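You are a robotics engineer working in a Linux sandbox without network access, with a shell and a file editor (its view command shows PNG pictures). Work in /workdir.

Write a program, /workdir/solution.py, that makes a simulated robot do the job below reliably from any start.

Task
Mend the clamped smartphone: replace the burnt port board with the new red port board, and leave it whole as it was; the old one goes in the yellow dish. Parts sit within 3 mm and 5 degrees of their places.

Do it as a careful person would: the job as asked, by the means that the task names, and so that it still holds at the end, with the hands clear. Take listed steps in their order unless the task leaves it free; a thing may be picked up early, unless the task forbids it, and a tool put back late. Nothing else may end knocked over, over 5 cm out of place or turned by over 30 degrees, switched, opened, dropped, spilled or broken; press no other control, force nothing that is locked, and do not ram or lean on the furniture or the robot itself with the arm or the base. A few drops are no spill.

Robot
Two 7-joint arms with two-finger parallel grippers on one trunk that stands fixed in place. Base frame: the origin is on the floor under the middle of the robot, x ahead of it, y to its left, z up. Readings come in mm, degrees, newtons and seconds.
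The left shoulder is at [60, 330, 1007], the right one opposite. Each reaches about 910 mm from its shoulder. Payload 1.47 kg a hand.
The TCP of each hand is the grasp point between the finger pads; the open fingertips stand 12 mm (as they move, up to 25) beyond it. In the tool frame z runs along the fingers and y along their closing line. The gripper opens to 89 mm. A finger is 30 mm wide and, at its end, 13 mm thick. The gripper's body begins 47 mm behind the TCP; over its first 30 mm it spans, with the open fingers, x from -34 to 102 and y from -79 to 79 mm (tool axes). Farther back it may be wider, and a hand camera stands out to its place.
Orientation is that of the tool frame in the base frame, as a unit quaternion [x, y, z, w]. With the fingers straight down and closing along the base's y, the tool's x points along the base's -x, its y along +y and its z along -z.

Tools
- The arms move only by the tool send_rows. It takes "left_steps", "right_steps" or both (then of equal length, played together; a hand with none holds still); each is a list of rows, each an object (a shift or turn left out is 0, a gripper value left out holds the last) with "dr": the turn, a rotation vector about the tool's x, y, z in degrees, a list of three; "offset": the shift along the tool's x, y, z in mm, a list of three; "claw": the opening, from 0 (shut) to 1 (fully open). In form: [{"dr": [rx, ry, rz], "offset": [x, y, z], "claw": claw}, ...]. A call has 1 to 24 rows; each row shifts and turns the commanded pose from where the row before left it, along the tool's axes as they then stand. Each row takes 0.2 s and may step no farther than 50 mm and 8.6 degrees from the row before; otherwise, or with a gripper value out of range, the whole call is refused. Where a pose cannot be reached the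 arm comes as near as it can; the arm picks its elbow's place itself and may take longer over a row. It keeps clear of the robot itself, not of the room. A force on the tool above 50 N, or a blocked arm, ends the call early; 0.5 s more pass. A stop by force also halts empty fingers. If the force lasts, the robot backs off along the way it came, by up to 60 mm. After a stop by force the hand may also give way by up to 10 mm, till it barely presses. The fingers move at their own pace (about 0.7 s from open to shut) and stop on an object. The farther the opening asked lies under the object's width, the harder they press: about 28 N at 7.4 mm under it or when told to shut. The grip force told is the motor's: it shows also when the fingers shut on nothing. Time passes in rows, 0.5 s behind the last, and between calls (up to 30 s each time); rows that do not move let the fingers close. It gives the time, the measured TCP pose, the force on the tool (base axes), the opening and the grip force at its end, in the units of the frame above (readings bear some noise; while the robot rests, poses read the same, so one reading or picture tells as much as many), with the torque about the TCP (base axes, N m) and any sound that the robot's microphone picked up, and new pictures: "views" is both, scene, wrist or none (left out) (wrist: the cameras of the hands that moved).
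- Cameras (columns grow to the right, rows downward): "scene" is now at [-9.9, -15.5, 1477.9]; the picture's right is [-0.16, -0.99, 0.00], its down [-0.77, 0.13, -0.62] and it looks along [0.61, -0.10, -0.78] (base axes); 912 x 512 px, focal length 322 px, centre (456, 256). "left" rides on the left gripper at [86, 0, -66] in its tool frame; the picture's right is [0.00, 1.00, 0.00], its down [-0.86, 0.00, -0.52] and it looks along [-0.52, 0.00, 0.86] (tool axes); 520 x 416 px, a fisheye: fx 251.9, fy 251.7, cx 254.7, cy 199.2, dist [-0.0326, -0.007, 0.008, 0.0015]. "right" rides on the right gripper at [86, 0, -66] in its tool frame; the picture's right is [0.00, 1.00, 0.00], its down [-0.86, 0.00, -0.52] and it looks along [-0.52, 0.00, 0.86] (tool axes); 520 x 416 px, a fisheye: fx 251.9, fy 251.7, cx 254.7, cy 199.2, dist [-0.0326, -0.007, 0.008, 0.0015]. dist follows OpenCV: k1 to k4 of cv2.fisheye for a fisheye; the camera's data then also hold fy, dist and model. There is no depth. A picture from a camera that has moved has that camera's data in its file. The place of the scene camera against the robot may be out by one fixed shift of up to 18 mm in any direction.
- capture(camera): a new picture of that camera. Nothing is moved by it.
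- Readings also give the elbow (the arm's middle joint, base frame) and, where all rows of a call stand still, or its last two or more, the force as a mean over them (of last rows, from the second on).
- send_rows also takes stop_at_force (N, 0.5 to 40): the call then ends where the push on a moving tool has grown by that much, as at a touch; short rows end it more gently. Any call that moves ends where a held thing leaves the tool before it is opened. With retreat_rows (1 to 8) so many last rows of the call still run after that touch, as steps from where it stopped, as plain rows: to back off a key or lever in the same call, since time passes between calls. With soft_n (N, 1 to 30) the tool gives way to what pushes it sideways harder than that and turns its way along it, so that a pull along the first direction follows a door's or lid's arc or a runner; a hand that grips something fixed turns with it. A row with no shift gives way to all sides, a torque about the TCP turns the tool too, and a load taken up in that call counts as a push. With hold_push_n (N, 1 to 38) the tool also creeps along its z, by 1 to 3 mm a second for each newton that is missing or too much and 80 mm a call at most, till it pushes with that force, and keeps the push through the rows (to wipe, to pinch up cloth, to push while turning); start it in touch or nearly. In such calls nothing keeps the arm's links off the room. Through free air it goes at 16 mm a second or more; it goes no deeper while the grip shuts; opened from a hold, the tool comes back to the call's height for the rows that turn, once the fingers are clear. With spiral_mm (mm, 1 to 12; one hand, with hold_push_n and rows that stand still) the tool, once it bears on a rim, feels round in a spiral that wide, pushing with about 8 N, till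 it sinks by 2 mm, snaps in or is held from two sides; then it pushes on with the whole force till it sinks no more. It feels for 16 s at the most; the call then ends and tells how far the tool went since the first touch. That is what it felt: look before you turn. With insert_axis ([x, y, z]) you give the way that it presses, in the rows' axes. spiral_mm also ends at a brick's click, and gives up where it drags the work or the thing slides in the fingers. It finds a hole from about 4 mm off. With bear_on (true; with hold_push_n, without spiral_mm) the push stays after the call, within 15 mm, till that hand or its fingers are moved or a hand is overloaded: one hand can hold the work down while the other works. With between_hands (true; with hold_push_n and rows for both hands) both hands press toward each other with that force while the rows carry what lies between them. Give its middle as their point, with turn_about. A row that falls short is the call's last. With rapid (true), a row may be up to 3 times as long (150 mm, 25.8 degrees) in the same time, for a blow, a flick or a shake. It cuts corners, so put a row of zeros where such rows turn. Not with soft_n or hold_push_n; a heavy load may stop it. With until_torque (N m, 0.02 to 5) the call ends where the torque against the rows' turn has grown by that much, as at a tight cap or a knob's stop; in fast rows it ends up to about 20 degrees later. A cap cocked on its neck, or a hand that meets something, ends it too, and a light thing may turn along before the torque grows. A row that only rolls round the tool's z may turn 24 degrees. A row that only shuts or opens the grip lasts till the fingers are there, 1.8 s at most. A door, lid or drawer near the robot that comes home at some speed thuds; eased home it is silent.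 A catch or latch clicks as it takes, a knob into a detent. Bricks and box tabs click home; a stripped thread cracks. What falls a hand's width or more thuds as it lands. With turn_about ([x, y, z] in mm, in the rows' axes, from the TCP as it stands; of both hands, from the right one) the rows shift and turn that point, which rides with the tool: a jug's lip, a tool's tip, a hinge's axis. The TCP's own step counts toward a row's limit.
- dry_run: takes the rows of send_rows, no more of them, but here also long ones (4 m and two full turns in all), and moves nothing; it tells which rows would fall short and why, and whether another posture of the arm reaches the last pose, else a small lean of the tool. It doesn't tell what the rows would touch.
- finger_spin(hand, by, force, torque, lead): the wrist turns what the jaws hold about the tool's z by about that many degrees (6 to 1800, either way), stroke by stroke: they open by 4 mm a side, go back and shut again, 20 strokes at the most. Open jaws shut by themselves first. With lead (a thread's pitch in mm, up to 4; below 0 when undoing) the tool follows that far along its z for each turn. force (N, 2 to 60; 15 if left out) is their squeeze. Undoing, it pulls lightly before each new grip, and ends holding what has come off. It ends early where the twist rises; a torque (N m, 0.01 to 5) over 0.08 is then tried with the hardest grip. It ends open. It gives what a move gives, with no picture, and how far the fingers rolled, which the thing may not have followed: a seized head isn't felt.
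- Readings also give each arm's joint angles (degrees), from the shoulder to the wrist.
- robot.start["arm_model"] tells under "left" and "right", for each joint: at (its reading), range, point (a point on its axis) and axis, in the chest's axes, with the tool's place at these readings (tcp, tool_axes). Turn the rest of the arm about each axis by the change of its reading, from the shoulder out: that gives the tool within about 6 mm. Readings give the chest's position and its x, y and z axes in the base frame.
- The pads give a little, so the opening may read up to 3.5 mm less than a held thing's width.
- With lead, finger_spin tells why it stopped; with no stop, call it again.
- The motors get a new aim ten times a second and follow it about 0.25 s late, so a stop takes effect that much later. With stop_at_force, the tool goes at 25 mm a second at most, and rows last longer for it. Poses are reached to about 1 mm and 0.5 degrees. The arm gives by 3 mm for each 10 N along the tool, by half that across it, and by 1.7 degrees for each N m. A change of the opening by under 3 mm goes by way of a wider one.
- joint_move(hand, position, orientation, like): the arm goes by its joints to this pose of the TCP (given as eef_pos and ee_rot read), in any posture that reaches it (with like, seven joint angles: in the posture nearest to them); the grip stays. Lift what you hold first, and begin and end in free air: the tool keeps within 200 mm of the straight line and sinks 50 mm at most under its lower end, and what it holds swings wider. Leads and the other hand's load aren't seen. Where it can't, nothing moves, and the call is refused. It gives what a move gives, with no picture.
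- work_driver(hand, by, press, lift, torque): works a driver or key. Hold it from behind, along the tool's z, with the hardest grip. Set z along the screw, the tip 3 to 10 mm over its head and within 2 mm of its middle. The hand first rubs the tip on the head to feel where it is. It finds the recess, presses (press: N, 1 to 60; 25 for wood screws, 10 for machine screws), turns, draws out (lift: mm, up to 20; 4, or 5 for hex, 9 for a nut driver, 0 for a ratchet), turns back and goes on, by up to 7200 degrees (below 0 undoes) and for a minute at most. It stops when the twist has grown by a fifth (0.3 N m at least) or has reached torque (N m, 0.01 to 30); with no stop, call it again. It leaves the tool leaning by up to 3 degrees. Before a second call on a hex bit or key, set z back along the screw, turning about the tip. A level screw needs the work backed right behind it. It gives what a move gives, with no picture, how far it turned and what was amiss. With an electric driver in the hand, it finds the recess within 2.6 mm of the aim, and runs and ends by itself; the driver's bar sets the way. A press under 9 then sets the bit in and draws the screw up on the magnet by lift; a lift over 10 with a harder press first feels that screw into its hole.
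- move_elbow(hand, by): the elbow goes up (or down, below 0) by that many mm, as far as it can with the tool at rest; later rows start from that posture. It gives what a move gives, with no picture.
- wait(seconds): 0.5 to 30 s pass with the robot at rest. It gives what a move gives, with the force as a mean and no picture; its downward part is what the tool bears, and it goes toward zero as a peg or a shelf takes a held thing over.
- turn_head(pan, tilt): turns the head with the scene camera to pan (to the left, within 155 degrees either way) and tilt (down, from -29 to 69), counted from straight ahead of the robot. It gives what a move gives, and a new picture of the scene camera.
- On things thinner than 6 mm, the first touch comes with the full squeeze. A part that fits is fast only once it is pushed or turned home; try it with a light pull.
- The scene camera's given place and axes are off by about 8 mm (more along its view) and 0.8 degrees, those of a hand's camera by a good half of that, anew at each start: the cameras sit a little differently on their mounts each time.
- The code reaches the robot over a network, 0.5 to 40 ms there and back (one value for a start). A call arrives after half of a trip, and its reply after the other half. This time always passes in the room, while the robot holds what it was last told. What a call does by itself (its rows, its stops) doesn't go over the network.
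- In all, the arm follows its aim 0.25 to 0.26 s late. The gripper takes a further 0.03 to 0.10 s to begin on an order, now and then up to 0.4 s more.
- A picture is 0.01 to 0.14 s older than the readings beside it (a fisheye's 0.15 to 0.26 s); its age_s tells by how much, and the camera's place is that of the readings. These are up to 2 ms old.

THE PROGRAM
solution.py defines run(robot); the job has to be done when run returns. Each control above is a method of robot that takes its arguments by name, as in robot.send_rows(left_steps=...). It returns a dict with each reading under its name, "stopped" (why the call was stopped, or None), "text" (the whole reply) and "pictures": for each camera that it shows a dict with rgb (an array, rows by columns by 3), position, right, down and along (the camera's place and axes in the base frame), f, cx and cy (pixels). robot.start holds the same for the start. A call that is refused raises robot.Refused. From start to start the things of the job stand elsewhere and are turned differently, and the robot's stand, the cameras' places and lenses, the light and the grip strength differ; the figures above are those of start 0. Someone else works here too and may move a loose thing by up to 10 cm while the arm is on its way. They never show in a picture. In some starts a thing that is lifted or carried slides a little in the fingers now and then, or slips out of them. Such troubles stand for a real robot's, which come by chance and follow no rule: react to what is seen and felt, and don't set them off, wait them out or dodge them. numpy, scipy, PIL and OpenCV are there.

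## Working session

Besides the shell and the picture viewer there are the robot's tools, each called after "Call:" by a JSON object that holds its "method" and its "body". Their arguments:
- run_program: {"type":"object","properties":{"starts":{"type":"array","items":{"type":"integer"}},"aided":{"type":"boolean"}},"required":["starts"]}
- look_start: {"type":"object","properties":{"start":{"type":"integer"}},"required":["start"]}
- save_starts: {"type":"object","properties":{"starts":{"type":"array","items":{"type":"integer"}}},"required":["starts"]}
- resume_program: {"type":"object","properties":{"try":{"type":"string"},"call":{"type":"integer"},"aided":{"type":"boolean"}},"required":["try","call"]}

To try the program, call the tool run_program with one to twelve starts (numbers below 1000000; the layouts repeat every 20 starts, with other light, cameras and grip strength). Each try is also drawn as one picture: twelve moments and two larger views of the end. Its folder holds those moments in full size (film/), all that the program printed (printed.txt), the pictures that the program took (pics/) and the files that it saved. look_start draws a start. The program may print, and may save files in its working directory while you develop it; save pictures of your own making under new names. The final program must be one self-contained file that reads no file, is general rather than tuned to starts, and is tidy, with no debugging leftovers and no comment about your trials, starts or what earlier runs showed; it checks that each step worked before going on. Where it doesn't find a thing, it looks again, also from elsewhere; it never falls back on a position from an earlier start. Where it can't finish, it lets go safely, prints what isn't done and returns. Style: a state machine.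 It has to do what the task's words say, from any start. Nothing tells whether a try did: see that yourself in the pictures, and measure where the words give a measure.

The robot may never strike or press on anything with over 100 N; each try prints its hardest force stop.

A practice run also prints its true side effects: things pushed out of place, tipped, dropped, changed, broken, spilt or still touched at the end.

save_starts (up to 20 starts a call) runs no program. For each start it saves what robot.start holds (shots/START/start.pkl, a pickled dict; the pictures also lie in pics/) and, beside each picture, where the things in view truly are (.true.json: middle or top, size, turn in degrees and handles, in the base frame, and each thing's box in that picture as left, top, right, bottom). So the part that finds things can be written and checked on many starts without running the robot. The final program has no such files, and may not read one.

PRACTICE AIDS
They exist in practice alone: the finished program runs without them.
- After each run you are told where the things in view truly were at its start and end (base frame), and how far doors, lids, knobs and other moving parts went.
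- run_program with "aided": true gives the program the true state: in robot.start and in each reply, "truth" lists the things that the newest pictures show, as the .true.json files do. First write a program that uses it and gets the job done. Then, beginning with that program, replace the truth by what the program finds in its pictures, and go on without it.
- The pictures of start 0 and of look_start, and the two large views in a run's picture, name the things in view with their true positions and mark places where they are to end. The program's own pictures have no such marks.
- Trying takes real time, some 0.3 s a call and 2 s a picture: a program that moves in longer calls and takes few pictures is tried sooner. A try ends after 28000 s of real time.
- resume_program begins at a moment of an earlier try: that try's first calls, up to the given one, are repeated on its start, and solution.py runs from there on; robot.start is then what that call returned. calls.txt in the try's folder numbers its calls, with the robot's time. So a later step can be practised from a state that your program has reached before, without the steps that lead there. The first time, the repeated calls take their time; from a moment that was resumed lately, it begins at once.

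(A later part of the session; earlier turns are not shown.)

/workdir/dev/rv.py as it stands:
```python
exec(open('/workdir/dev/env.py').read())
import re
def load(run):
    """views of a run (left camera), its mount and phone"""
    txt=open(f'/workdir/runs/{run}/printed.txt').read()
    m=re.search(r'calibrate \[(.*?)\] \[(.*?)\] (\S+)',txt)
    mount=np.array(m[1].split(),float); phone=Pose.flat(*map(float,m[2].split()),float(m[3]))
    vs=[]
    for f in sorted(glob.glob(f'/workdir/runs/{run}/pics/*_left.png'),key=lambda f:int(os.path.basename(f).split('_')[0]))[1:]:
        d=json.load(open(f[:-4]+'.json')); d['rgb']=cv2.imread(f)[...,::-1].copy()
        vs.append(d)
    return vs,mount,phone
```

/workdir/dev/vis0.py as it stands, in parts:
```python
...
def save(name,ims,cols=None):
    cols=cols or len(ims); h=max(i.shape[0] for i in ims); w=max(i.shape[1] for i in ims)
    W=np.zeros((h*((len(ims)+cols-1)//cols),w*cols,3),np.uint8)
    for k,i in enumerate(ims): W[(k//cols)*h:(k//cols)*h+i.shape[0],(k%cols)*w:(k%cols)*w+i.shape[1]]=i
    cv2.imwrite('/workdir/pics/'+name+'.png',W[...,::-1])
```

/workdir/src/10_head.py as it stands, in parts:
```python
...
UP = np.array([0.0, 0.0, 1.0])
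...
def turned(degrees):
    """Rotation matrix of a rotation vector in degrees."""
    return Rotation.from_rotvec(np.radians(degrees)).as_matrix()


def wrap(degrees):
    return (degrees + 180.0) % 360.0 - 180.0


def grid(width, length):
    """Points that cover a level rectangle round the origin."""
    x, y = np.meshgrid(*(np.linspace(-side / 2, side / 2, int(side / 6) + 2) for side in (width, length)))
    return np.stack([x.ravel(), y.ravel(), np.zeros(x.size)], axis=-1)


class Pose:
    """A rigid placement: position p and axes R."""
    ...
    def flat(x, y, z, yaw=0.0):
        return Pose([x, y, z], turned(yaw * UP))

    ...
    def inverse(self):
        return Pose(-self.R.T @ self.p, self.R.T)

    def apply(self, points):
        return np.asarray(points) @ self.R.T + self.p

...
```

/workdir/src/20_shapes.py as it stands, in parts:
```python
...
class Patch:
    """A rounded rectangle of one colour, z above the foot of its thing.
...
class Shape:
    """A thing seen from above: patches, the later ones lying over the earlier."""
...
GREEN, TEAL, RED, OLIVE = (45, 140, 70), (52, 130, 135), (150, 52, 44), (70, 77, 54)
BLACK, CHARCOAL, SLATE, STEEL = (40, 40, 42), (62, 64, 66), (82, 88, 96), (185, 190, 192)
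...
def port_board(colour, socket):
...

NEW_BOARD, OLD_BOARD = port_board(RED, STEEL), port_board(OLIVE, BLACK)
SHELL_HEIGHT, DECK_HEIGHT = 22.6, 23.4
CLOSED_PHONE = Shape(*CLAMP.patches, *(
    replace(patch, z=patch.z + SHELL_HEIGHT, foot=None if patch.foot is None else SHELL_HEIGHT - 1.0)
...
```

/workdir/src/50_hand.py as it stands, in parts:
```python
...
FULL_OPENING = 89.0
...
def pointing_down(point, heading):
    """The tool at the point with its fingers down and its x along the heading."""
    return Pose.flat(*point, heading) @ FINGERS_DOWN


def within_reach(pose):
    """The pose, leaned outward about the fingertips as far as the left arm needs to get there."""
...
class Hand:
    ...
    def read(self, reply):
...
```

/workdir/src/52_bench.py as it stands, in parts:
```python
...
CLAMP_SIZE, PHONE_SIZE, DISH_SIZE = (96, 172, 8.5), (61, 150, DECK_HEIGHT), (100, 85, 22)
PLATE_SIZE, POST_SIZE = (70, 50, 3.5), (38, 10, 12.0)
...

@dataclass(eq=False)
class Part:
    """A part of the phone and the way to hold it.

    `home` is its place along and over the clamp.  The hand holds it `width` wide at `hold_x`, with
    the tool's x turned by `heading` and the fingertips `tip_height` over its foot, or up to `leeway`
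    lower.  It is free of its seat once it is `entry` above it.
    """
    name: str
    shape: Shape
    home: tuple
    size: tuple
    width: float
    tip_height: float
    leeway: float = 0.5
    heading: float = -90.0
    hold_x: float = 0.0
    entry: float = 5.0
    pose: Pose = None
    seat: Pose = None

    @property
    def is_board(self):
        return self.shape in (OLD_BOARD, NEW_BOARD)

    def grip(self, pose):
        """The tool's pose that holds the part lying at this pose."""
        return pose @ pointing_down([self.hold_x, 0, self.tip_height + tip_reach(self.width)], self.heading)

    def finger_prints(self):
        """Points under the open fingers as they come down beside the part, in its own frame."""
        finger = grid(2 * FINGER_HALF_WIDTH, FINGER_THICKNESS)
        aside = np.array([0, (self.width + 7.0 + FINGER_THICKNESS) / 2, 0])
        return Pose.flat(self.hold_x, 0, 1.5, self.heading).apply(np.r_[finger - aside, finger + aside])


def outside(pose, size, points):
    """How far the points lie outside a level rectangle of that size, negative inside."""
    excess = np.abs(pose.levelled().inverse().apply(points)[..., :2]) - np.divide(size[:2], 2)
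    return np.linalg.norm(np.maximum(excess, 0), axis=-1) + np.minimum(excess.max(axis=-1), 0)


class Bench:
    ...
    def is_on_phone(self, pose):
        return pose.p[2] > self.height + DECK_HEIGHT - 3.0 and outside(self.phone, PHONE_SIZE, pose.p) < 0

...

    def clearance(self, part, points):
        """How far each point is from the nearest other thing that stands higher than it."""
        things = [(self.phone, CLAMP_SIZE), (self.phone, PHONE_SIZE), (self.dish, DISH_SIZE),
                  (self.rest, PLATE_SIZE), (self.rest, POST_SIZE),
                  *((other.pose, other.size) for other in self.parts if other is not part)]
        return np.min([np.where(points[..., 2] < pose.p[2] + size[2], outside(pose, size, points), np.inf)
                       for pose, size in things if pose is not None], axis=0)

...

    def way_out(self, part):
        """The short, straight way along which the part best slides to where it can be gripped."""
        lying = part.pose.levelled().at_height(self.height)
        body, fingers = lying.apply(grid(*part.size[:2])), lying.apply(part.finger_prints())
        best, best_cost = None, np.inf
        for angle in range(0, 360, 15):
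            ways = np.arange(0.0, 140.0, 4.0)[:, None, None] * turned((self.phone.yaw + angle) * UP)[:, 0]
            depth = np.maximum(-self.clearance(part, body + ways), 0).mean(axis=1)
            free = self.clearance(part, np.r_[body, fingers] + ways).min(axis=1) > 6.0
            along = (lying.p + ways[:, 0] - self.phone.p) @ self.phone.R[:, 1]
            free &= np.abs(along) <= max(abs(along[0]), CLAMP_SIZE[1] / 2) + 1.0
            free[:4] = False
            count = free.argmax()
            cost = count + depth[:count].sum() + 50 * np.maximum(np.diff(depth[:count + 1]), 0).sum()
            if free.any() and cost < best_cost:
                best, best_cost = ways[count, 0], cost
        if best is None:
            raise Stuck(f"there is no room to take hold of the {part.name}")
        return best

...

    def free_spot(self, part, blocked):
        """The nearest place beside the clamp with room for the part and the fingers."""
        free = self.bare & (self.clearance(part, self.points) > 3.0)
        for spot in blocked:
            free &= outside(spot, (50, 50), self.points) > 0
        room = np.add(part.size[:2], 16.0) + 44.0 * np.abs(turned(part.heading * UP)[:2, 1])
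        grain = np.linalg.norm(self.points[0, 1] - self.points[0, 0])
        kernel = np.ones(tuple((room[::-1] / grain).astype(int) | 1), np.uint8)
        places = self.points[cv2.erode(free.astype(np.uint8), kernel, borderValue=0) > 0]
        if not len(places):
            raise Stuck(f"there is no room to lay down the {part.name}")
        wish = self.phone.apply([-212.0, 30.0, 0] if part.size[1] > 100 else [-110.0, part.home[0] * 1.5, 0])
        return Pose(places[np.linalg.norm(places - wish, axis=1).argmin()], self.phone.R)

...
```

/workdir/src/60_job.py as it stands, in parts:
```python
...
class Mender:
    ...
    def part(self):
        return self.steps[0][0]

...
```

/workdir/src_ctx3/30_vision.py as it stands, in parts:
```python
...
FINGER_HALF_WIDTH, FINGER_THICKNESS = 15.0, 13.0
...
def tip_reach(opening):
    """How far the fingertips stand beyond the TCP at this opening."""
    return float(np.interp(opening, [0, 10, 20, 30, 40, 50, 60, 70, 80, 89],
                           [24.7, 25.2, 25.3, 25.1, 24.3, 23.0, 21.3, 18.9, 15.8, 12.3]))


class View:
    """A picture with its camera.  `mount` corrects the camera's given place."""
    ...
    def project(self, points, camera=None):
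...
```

View /workdir/pics/m9.png

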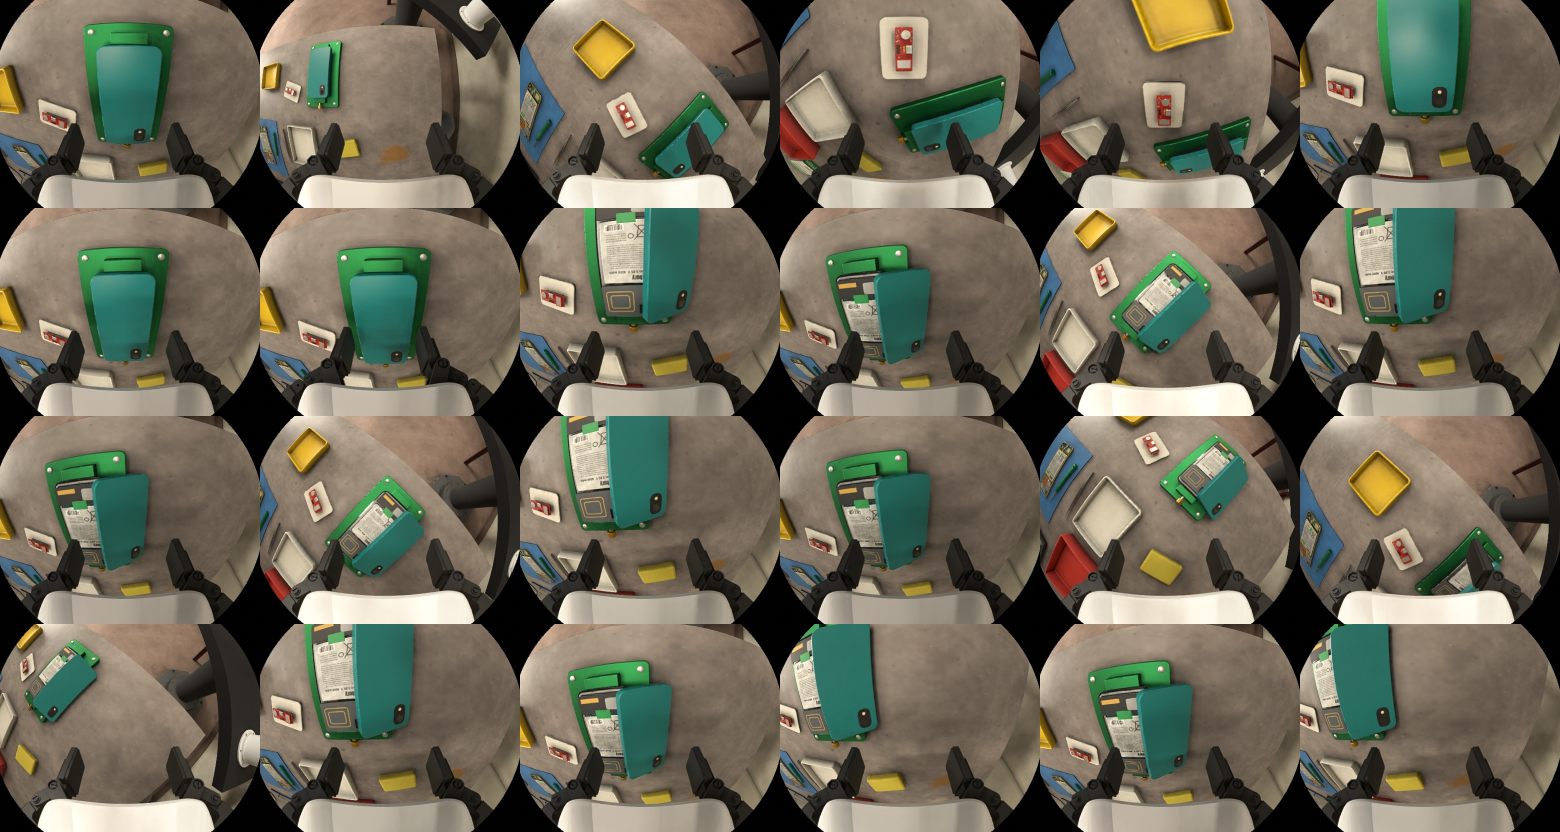

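```bash
cd /workdir; awk '/^\[(136|13[7-9]|14[0-9]|15[0-9]|16[0-9])\]/' runs/029_start7/printed.txt | cut -c1-150 | head -60; cat > dev/m10.py <<'E'
exec(open('/workdir/dev/rv.py').read())
vs,mount,phone=load(sys.argv[1])
ims=[vs[int(k)-2]['rgb'] for k in sys.argv[2:]]
save('m10',ims,3)
E
```

```text
[136]       TRUE aerial frame [-173.   82.    9.] 1 6
[136]       TRUE back shell [-198.   20.    4.] 0 0
[136]    dragged tips [-176.24   81.58   12.3 ] f [ 1.2 -0.7  2.8]
[136]       TRUE aerial frame [-174.   81.    9.] 0 13
[136] DRAG aerial frame -> FIND (-177.5,81.4,0.0;0.4) pop open 2 
[139]    fit inspect AERIAL 1 4 (-177.1,81.4,1.3;0.2) s0.55 v1.00 pic 25
[139]    candidates ['(-173.1,81.3,1.4;0.5)'] pic 25
[143]    fit inspect AERIAL 2 4 (-173.2,81.3,1.7;0.9) s0.66 v1.00 pic 26
[143]    fit inspect AERIAL 2 6 (-173.5,82.0,1.8;1.0 t8.3) s0.69 v1.00 pic 26
[143] FIND aerial frame -> DRAG (-173.5,82.0,1.8;1.0 t8.3) pop open 2 q [ 70. -15.]
[143]    way [-15.45   4.14   0.  ]
[148]       TRUE aerial frame [-174.   81.    9.] 1 6
[148]    feel drag 2.0 True tips [-172.32   81.74   12.09] part  w 0.2
[150]       TRUE aerial frame [-188.   86.    9.] 1 6
[150]       TRUE back shell [-213.   24.    4.] 1 0
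[150]    dragged tips [-186.97   85.99   11.99] f [ 1.  -0.7  2.3]
[151]       TRUE aerial frame [-189.   86.    9.] 1 13
[151] DRAG aerial frame -> FIND (-188.9,86.1,0.0;1.0) pop open 2 
[154]    fit inspect AERIAL 1 4 (-188.5,85.8,1.9;0.8) s0.86 v1.00 pic 27
[156]    fit inspect AERIAL 2 4 (-188.6,85.8,2.2;0.8) s0.65 v1.00 pic 28
[156]    fit inspect AERIAL 2 6 (-189.2,84.8,5.2;0.6 t12.2) s0.80 v1.00 pic 28
[156] FIND aerial frame -> DRAG (-189.2,84.8,5.2;0.6 t12.2) pop open 2 q [ 65. -18.]
[156]    way [-16.  -0.   0.]
[161]       TRUE aerial frame [-188.   86.    9.] 1 6
[161]    feel drag 2.0 True tips [-189.51   86.31   12.4 ] part  w 0.0
[163]       TRUE aerial frame [-203.   86.    9.] 1 6
[163]       TRUE back shell [-227.   23.    4.] 1 0
[163]    dragged tips [-203.89   86.31   12.3 ] f [ 1.6 -0.4  2.6]
[164]       TRUE aerial frame [-204.   85.    9.] 1 13
[164] DRAG aerial frame -> FIND (-205.2,84.8,0.0;0.6) pop open 2 
[167]    fit inspect AERIAL 1 4 (-203.5,85.2,1.6;1.0) s0.87 v1.00 pic 29
[169]    fit inspect AERIAL 2 4 (-203.5,85.2,2.1;0.9) s0.66 v1.00 pic 30
[169]    fit inspect AERIAL 2 6 (-204.1,84.1,5.4;0.7 t12.7) s0.97 v1.00 pic 30
[169] FIND aerial frame -> DRAG (-204.1,84.1,5.4;0.7 t12.7) pop open 2 q [ 60. -20.]
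[169]    way [16.  0.  0.]
```

```bash
cd /workdir; cat > dev/m11.py <<'E'
exec(open('/workdir/dev/rv.py').read())
vs,mount,phone=load('029_start1')
ims=[]
for k,op in ((12,89),(13,67)):
    v=View(vs[k],op,mount); s=4
    im=cv2.resize(vs[k]['rgb'],None,fx=s,fy=s,interpolation=cv2.INTER_CUBIC); im=(255*(im/255.)**0.55).astype(np.uint8)
    T=v.tool; t=tip_reach(op)
    for sd in (-1,1):
      for x,c in ((15,(255,0,0)),(-15,(0,255,0))):
        for y in (0,13,20,27):
          for h in (0,10,20,30,40):
            q=(v.project(T.apply([x,sd*(op/2+y),t-h]))+.5)*s
            cv2.circle(im,tuple(int(a) for a in q),3,c,-1)
    ims.append(im[220*s:380*s,60*s:460*s])
save('m11',ims,1)
E
python3 dev/m11.py
```

```text
(no output)
```

View /workdir/pics/m11.png

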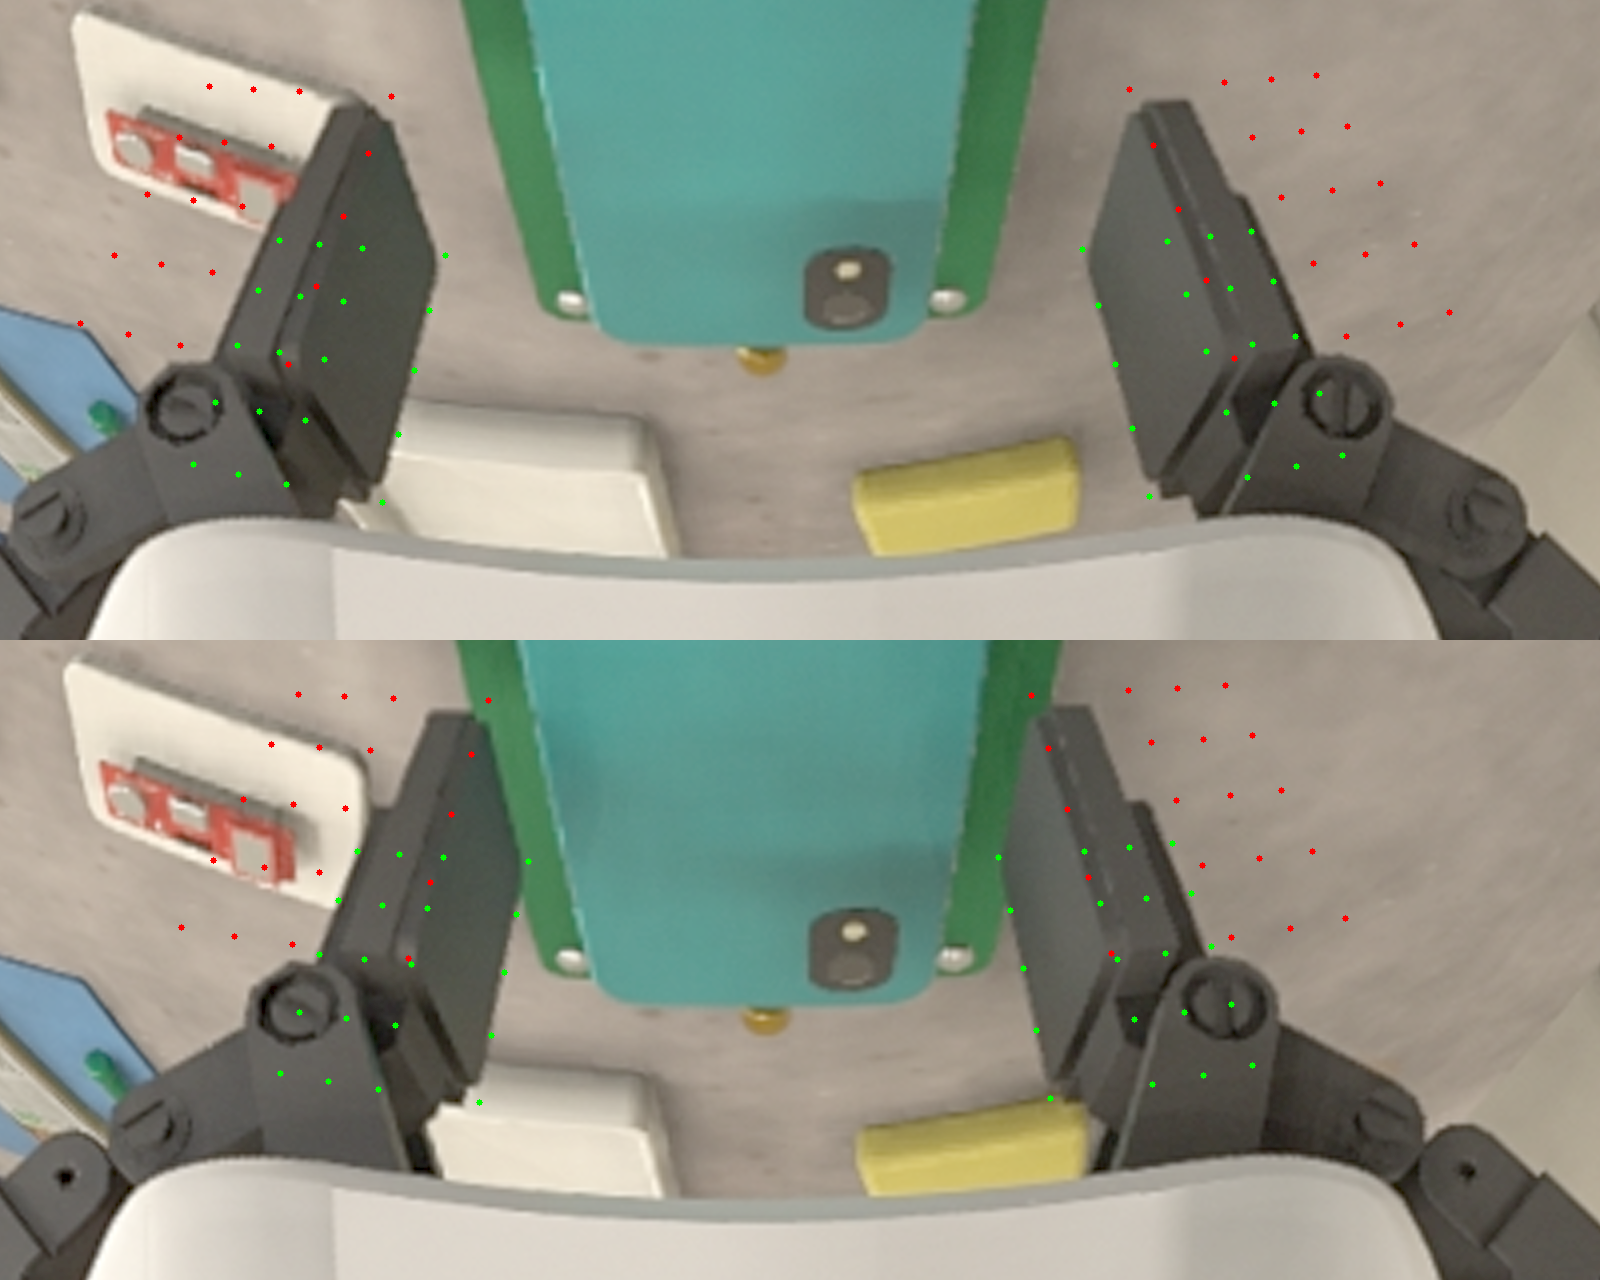

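```bash
cd /workdir; cp -r src src_ctx4; python3 - <<'E'
import re
def sub(path, old, new, count=1):
    s=open(path).read(); assert s.count(old)>=1, (path, old); open(path,'w').write(s.replace(old,new,count))

# ---- shapes: undersides
sub('src/20_shapes.py','''NEW_BOARD, OLD_BOARD = port_board(RED, STEEL), port_board(OLIVE, BLACK)
''','''NEW_BOARD, OLD_BOARD = port_board(RED, STEEL), port_board(OLIVE, BLACK)
OLD_UNDERSIDE = Shape(Patch(0, 0, 3.2, 46.0, 17.0, 1.0, OLIVE))
''')

# ---- bench
s=open('src/52_bench.py').read()
a=s.index('@dataclass(eq=False)'); b=s.index('def outside(')
s=s[:a]+'''@dataclass(eq=False)
class Part:
    """A part of the phone and the way to hold it.

    `looks` are its shapes, face up first; `shape` is the one that it showed last.  `home` is its
    place along and over the clamp.  The hand holds it `width` wide at `hold_x`, with the tool's x
    turned by `heading` and the fingertips `tip_height` over its foot, or up to `leeway` lower.
    It is free of its seat once it is `entry` above it.
    """
    name: str
    looks: tuple
    home: tuple
    size: tuple
    width: float
    tip_height: float
    leeway: float = 0.5
    heading: float = -90.0
    hold_x: float = 0.0
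    entry: float = 5.0
    is_board: bool = False
    is_untouched: bool = True
    shape: Shape = None
    pose: Pose = None
    seat: Pose = None
    spot: Pose = None

    @property
    def is_face_up(self):
        return self.shape is self.looks[0]

    @property
    def is_long(self):
        return self.size[1] > FULL_OPENING

    def grip(self, pose):
        """The tool's pose that holds the part lying at this pose."""
        return pose @ pointing_down([self.hold_x, 0, self.tip_height + tip_reach(self.width)], self.heading)

    def finger_prints(self):
        """Points under the open fingers as they come down beside the part, in its own frame."""
        return Pose.flat(self.hold_x, 0, 1.5, self.heading).apply(fingertips(self.width))


@dataclass
class Grip:
    """A way to take a part: the tool's pose, the width between the pads and how well they cover it."""
    tool: Pose
    width: float
    merit: float


def fingertips(width):
    """Points on the ends of the fingers, opened round that width, along the tool's axes."""
    finger = grid(2 * FINGER_HALF_WIDTH, FINGER_THICKNESS + 3.0)
    aside = np.array([0, (width + FINGER_THICKNESS + 4.0) / 2, 0])
    return np.r_[finger - aside, finger + aside]


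'''+s[b:]
a=s.index('    def clearance('); b=s.index('    def way_out(')
s=s[:a]+'''    def others(self, part):
        """The (pose, size) of everything on the bench but this part."""
        things = [(self.phone, CLAMP_SIZE), (self.phone, PHONE_SIZE), (self.dish, DISH_SIZE),
                  (self.rest, PLATE_SIZE), (self.rest, POST_SIZE),
                  *((other.pose, other.size) for other in self.parts if other is not part)]
        return [(pose, size) for pose, size in things if pose is not None]

    def clearance(self, part, points):
        """How far each point is from the nearest other thing that stands higher than it."""
        return np.min([np.where(points[..., 2] < pose.p[2] + size[2], outside(pose, size, points), np.inf)
                       for pose, size in self.others(part)], axis=0)

    def can_grip(self, part):
        """Whether the part lies face up and level enough for its usual grip, with room for the fingers."""
        if not part.is_face_up or abs(wrap(part.pose.yaw + part.heading - self.phone.yaw - 30.0)) > 165.0:
            return False
        if self.is_on_phone(part.pose):
            return part.pose.tilt < 12.0
        return part.pose.tilt < 6.0 and self.clearance(part, part.pose.apply(part.finger_prints())).min() > 0.5

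    def grips(self, part):
        """The ways in which the pads can get at two opposite sides of the part, however it leans."""
        top = part.pose.apply([0, 0, 1.0 if part.is_board and part.is_face_up else part.size[2] - 0.5])
        for axis in (0,) if part.is_long else (0, 1):
            across, along = part.pose.R[:, axis], part.pose.R[:, 1 - axis]
            if across @ self.phone.R @ [1, 1, 0] > 0:
                across = -across
            runs = np.arange(-part.size[1 - axis] / 2 + 2.0, part.size[1 - axis] / 2 - 1.0, 2.0)
            sides = top + runs[:, None] * along + np.multiply.outer([[-0.5], [0.5]], part.size[axis] * across)
            level = across - across[2] * part.pose.R[:, 2] / part.pose.R[2, 2]
            for share in (0.0, 0.5, 1.0):
                y = level + share * (across - level)
                x = np.cross(UP, y)
                axes = np.stack([x, y, np.cross(x, y)], axis=1)
                axes /= np.linalg.norm(axes, axis=0)
                for run in runs[::2]:
                    grip = self.sink(part, Pose(top + run * along, axes), sides)
                    roll, lean = np.arccos(min(grip.tool.R[:, 1] @ across, 1.0)), np.radians(grip.tool.tilt)
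                    yield replace(grip, merit=grip.merit * np.cos(2 * roll) * np.cos(lean) * (1 - abs(run) / 150))

    def sink(self, part, tips, sides):
        """The grip that results if the fingertips go down from this pose, as far as they can and need to."""
        tips = Pose(tips.p, within_reach(tips @ Pose([0, 0, -tip_reach(0)])).R)
        sides = tips.inverse().apply(sides)
        width = float(np.ptp(sides[..., 1]))
        depths = np.arange(-6.0, 14.0, 0.5)
        fingers = tips.apply(fingertips(width) + np.multiply.outer(depths, UP)[:, None])
        free = (self.clearance(part, fingers + 0.3 * UP).min(axis=1) > 0.5) & (fingers[..., 2].min(axis=1) > self.height - 0.3)
        cover = np.clip(depths[:, None, None] - sides[..., 2], 0, 3.0) * (np.abs(sides[..., 0]) < FINGER_HALF_WIDTH)
        merits = cover.sum(axis=2).min(axis=1) / 45 * np.minimum.accumulate(free)
        best = np.argmax(merits >= 0.9 * merits.max())
        return Grip(tips @ Pose([0, 0, depths[best] - tip_reach(width)]), width, merits[best])

'''+s[b:]
s=s.replace('''    def free_spot(self, part, blocked):
        """The nearest place beside the clamp with room for the part and the fingers."""''','''    def free_spot(self, part, heading, blocked):
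        """The nearest place beside the clamp with room for the part and the fingers, now and later."""''')
s=s.replace('''        room = np.add(part.size[:2], 16.0) + 44.0 * np.abs(turned(part.heading * UP)[:2, 1])
''','''        now, later = (np.abs(turned(angle * UP)[:2, 1]) for angle in (heading, part.heading))
        room = np.add(part.size[:2], 16.0) + np.maximum(24.0 * now, 44.0 * later)
''')
s=s.replace("if part.size[1] > 100 else","if part.is_long else")
open('src/52_bench.py','w').write(s)
E
sed -n 1,20p src/52_bench.py >/dev/null
```

```text
(no output)
```

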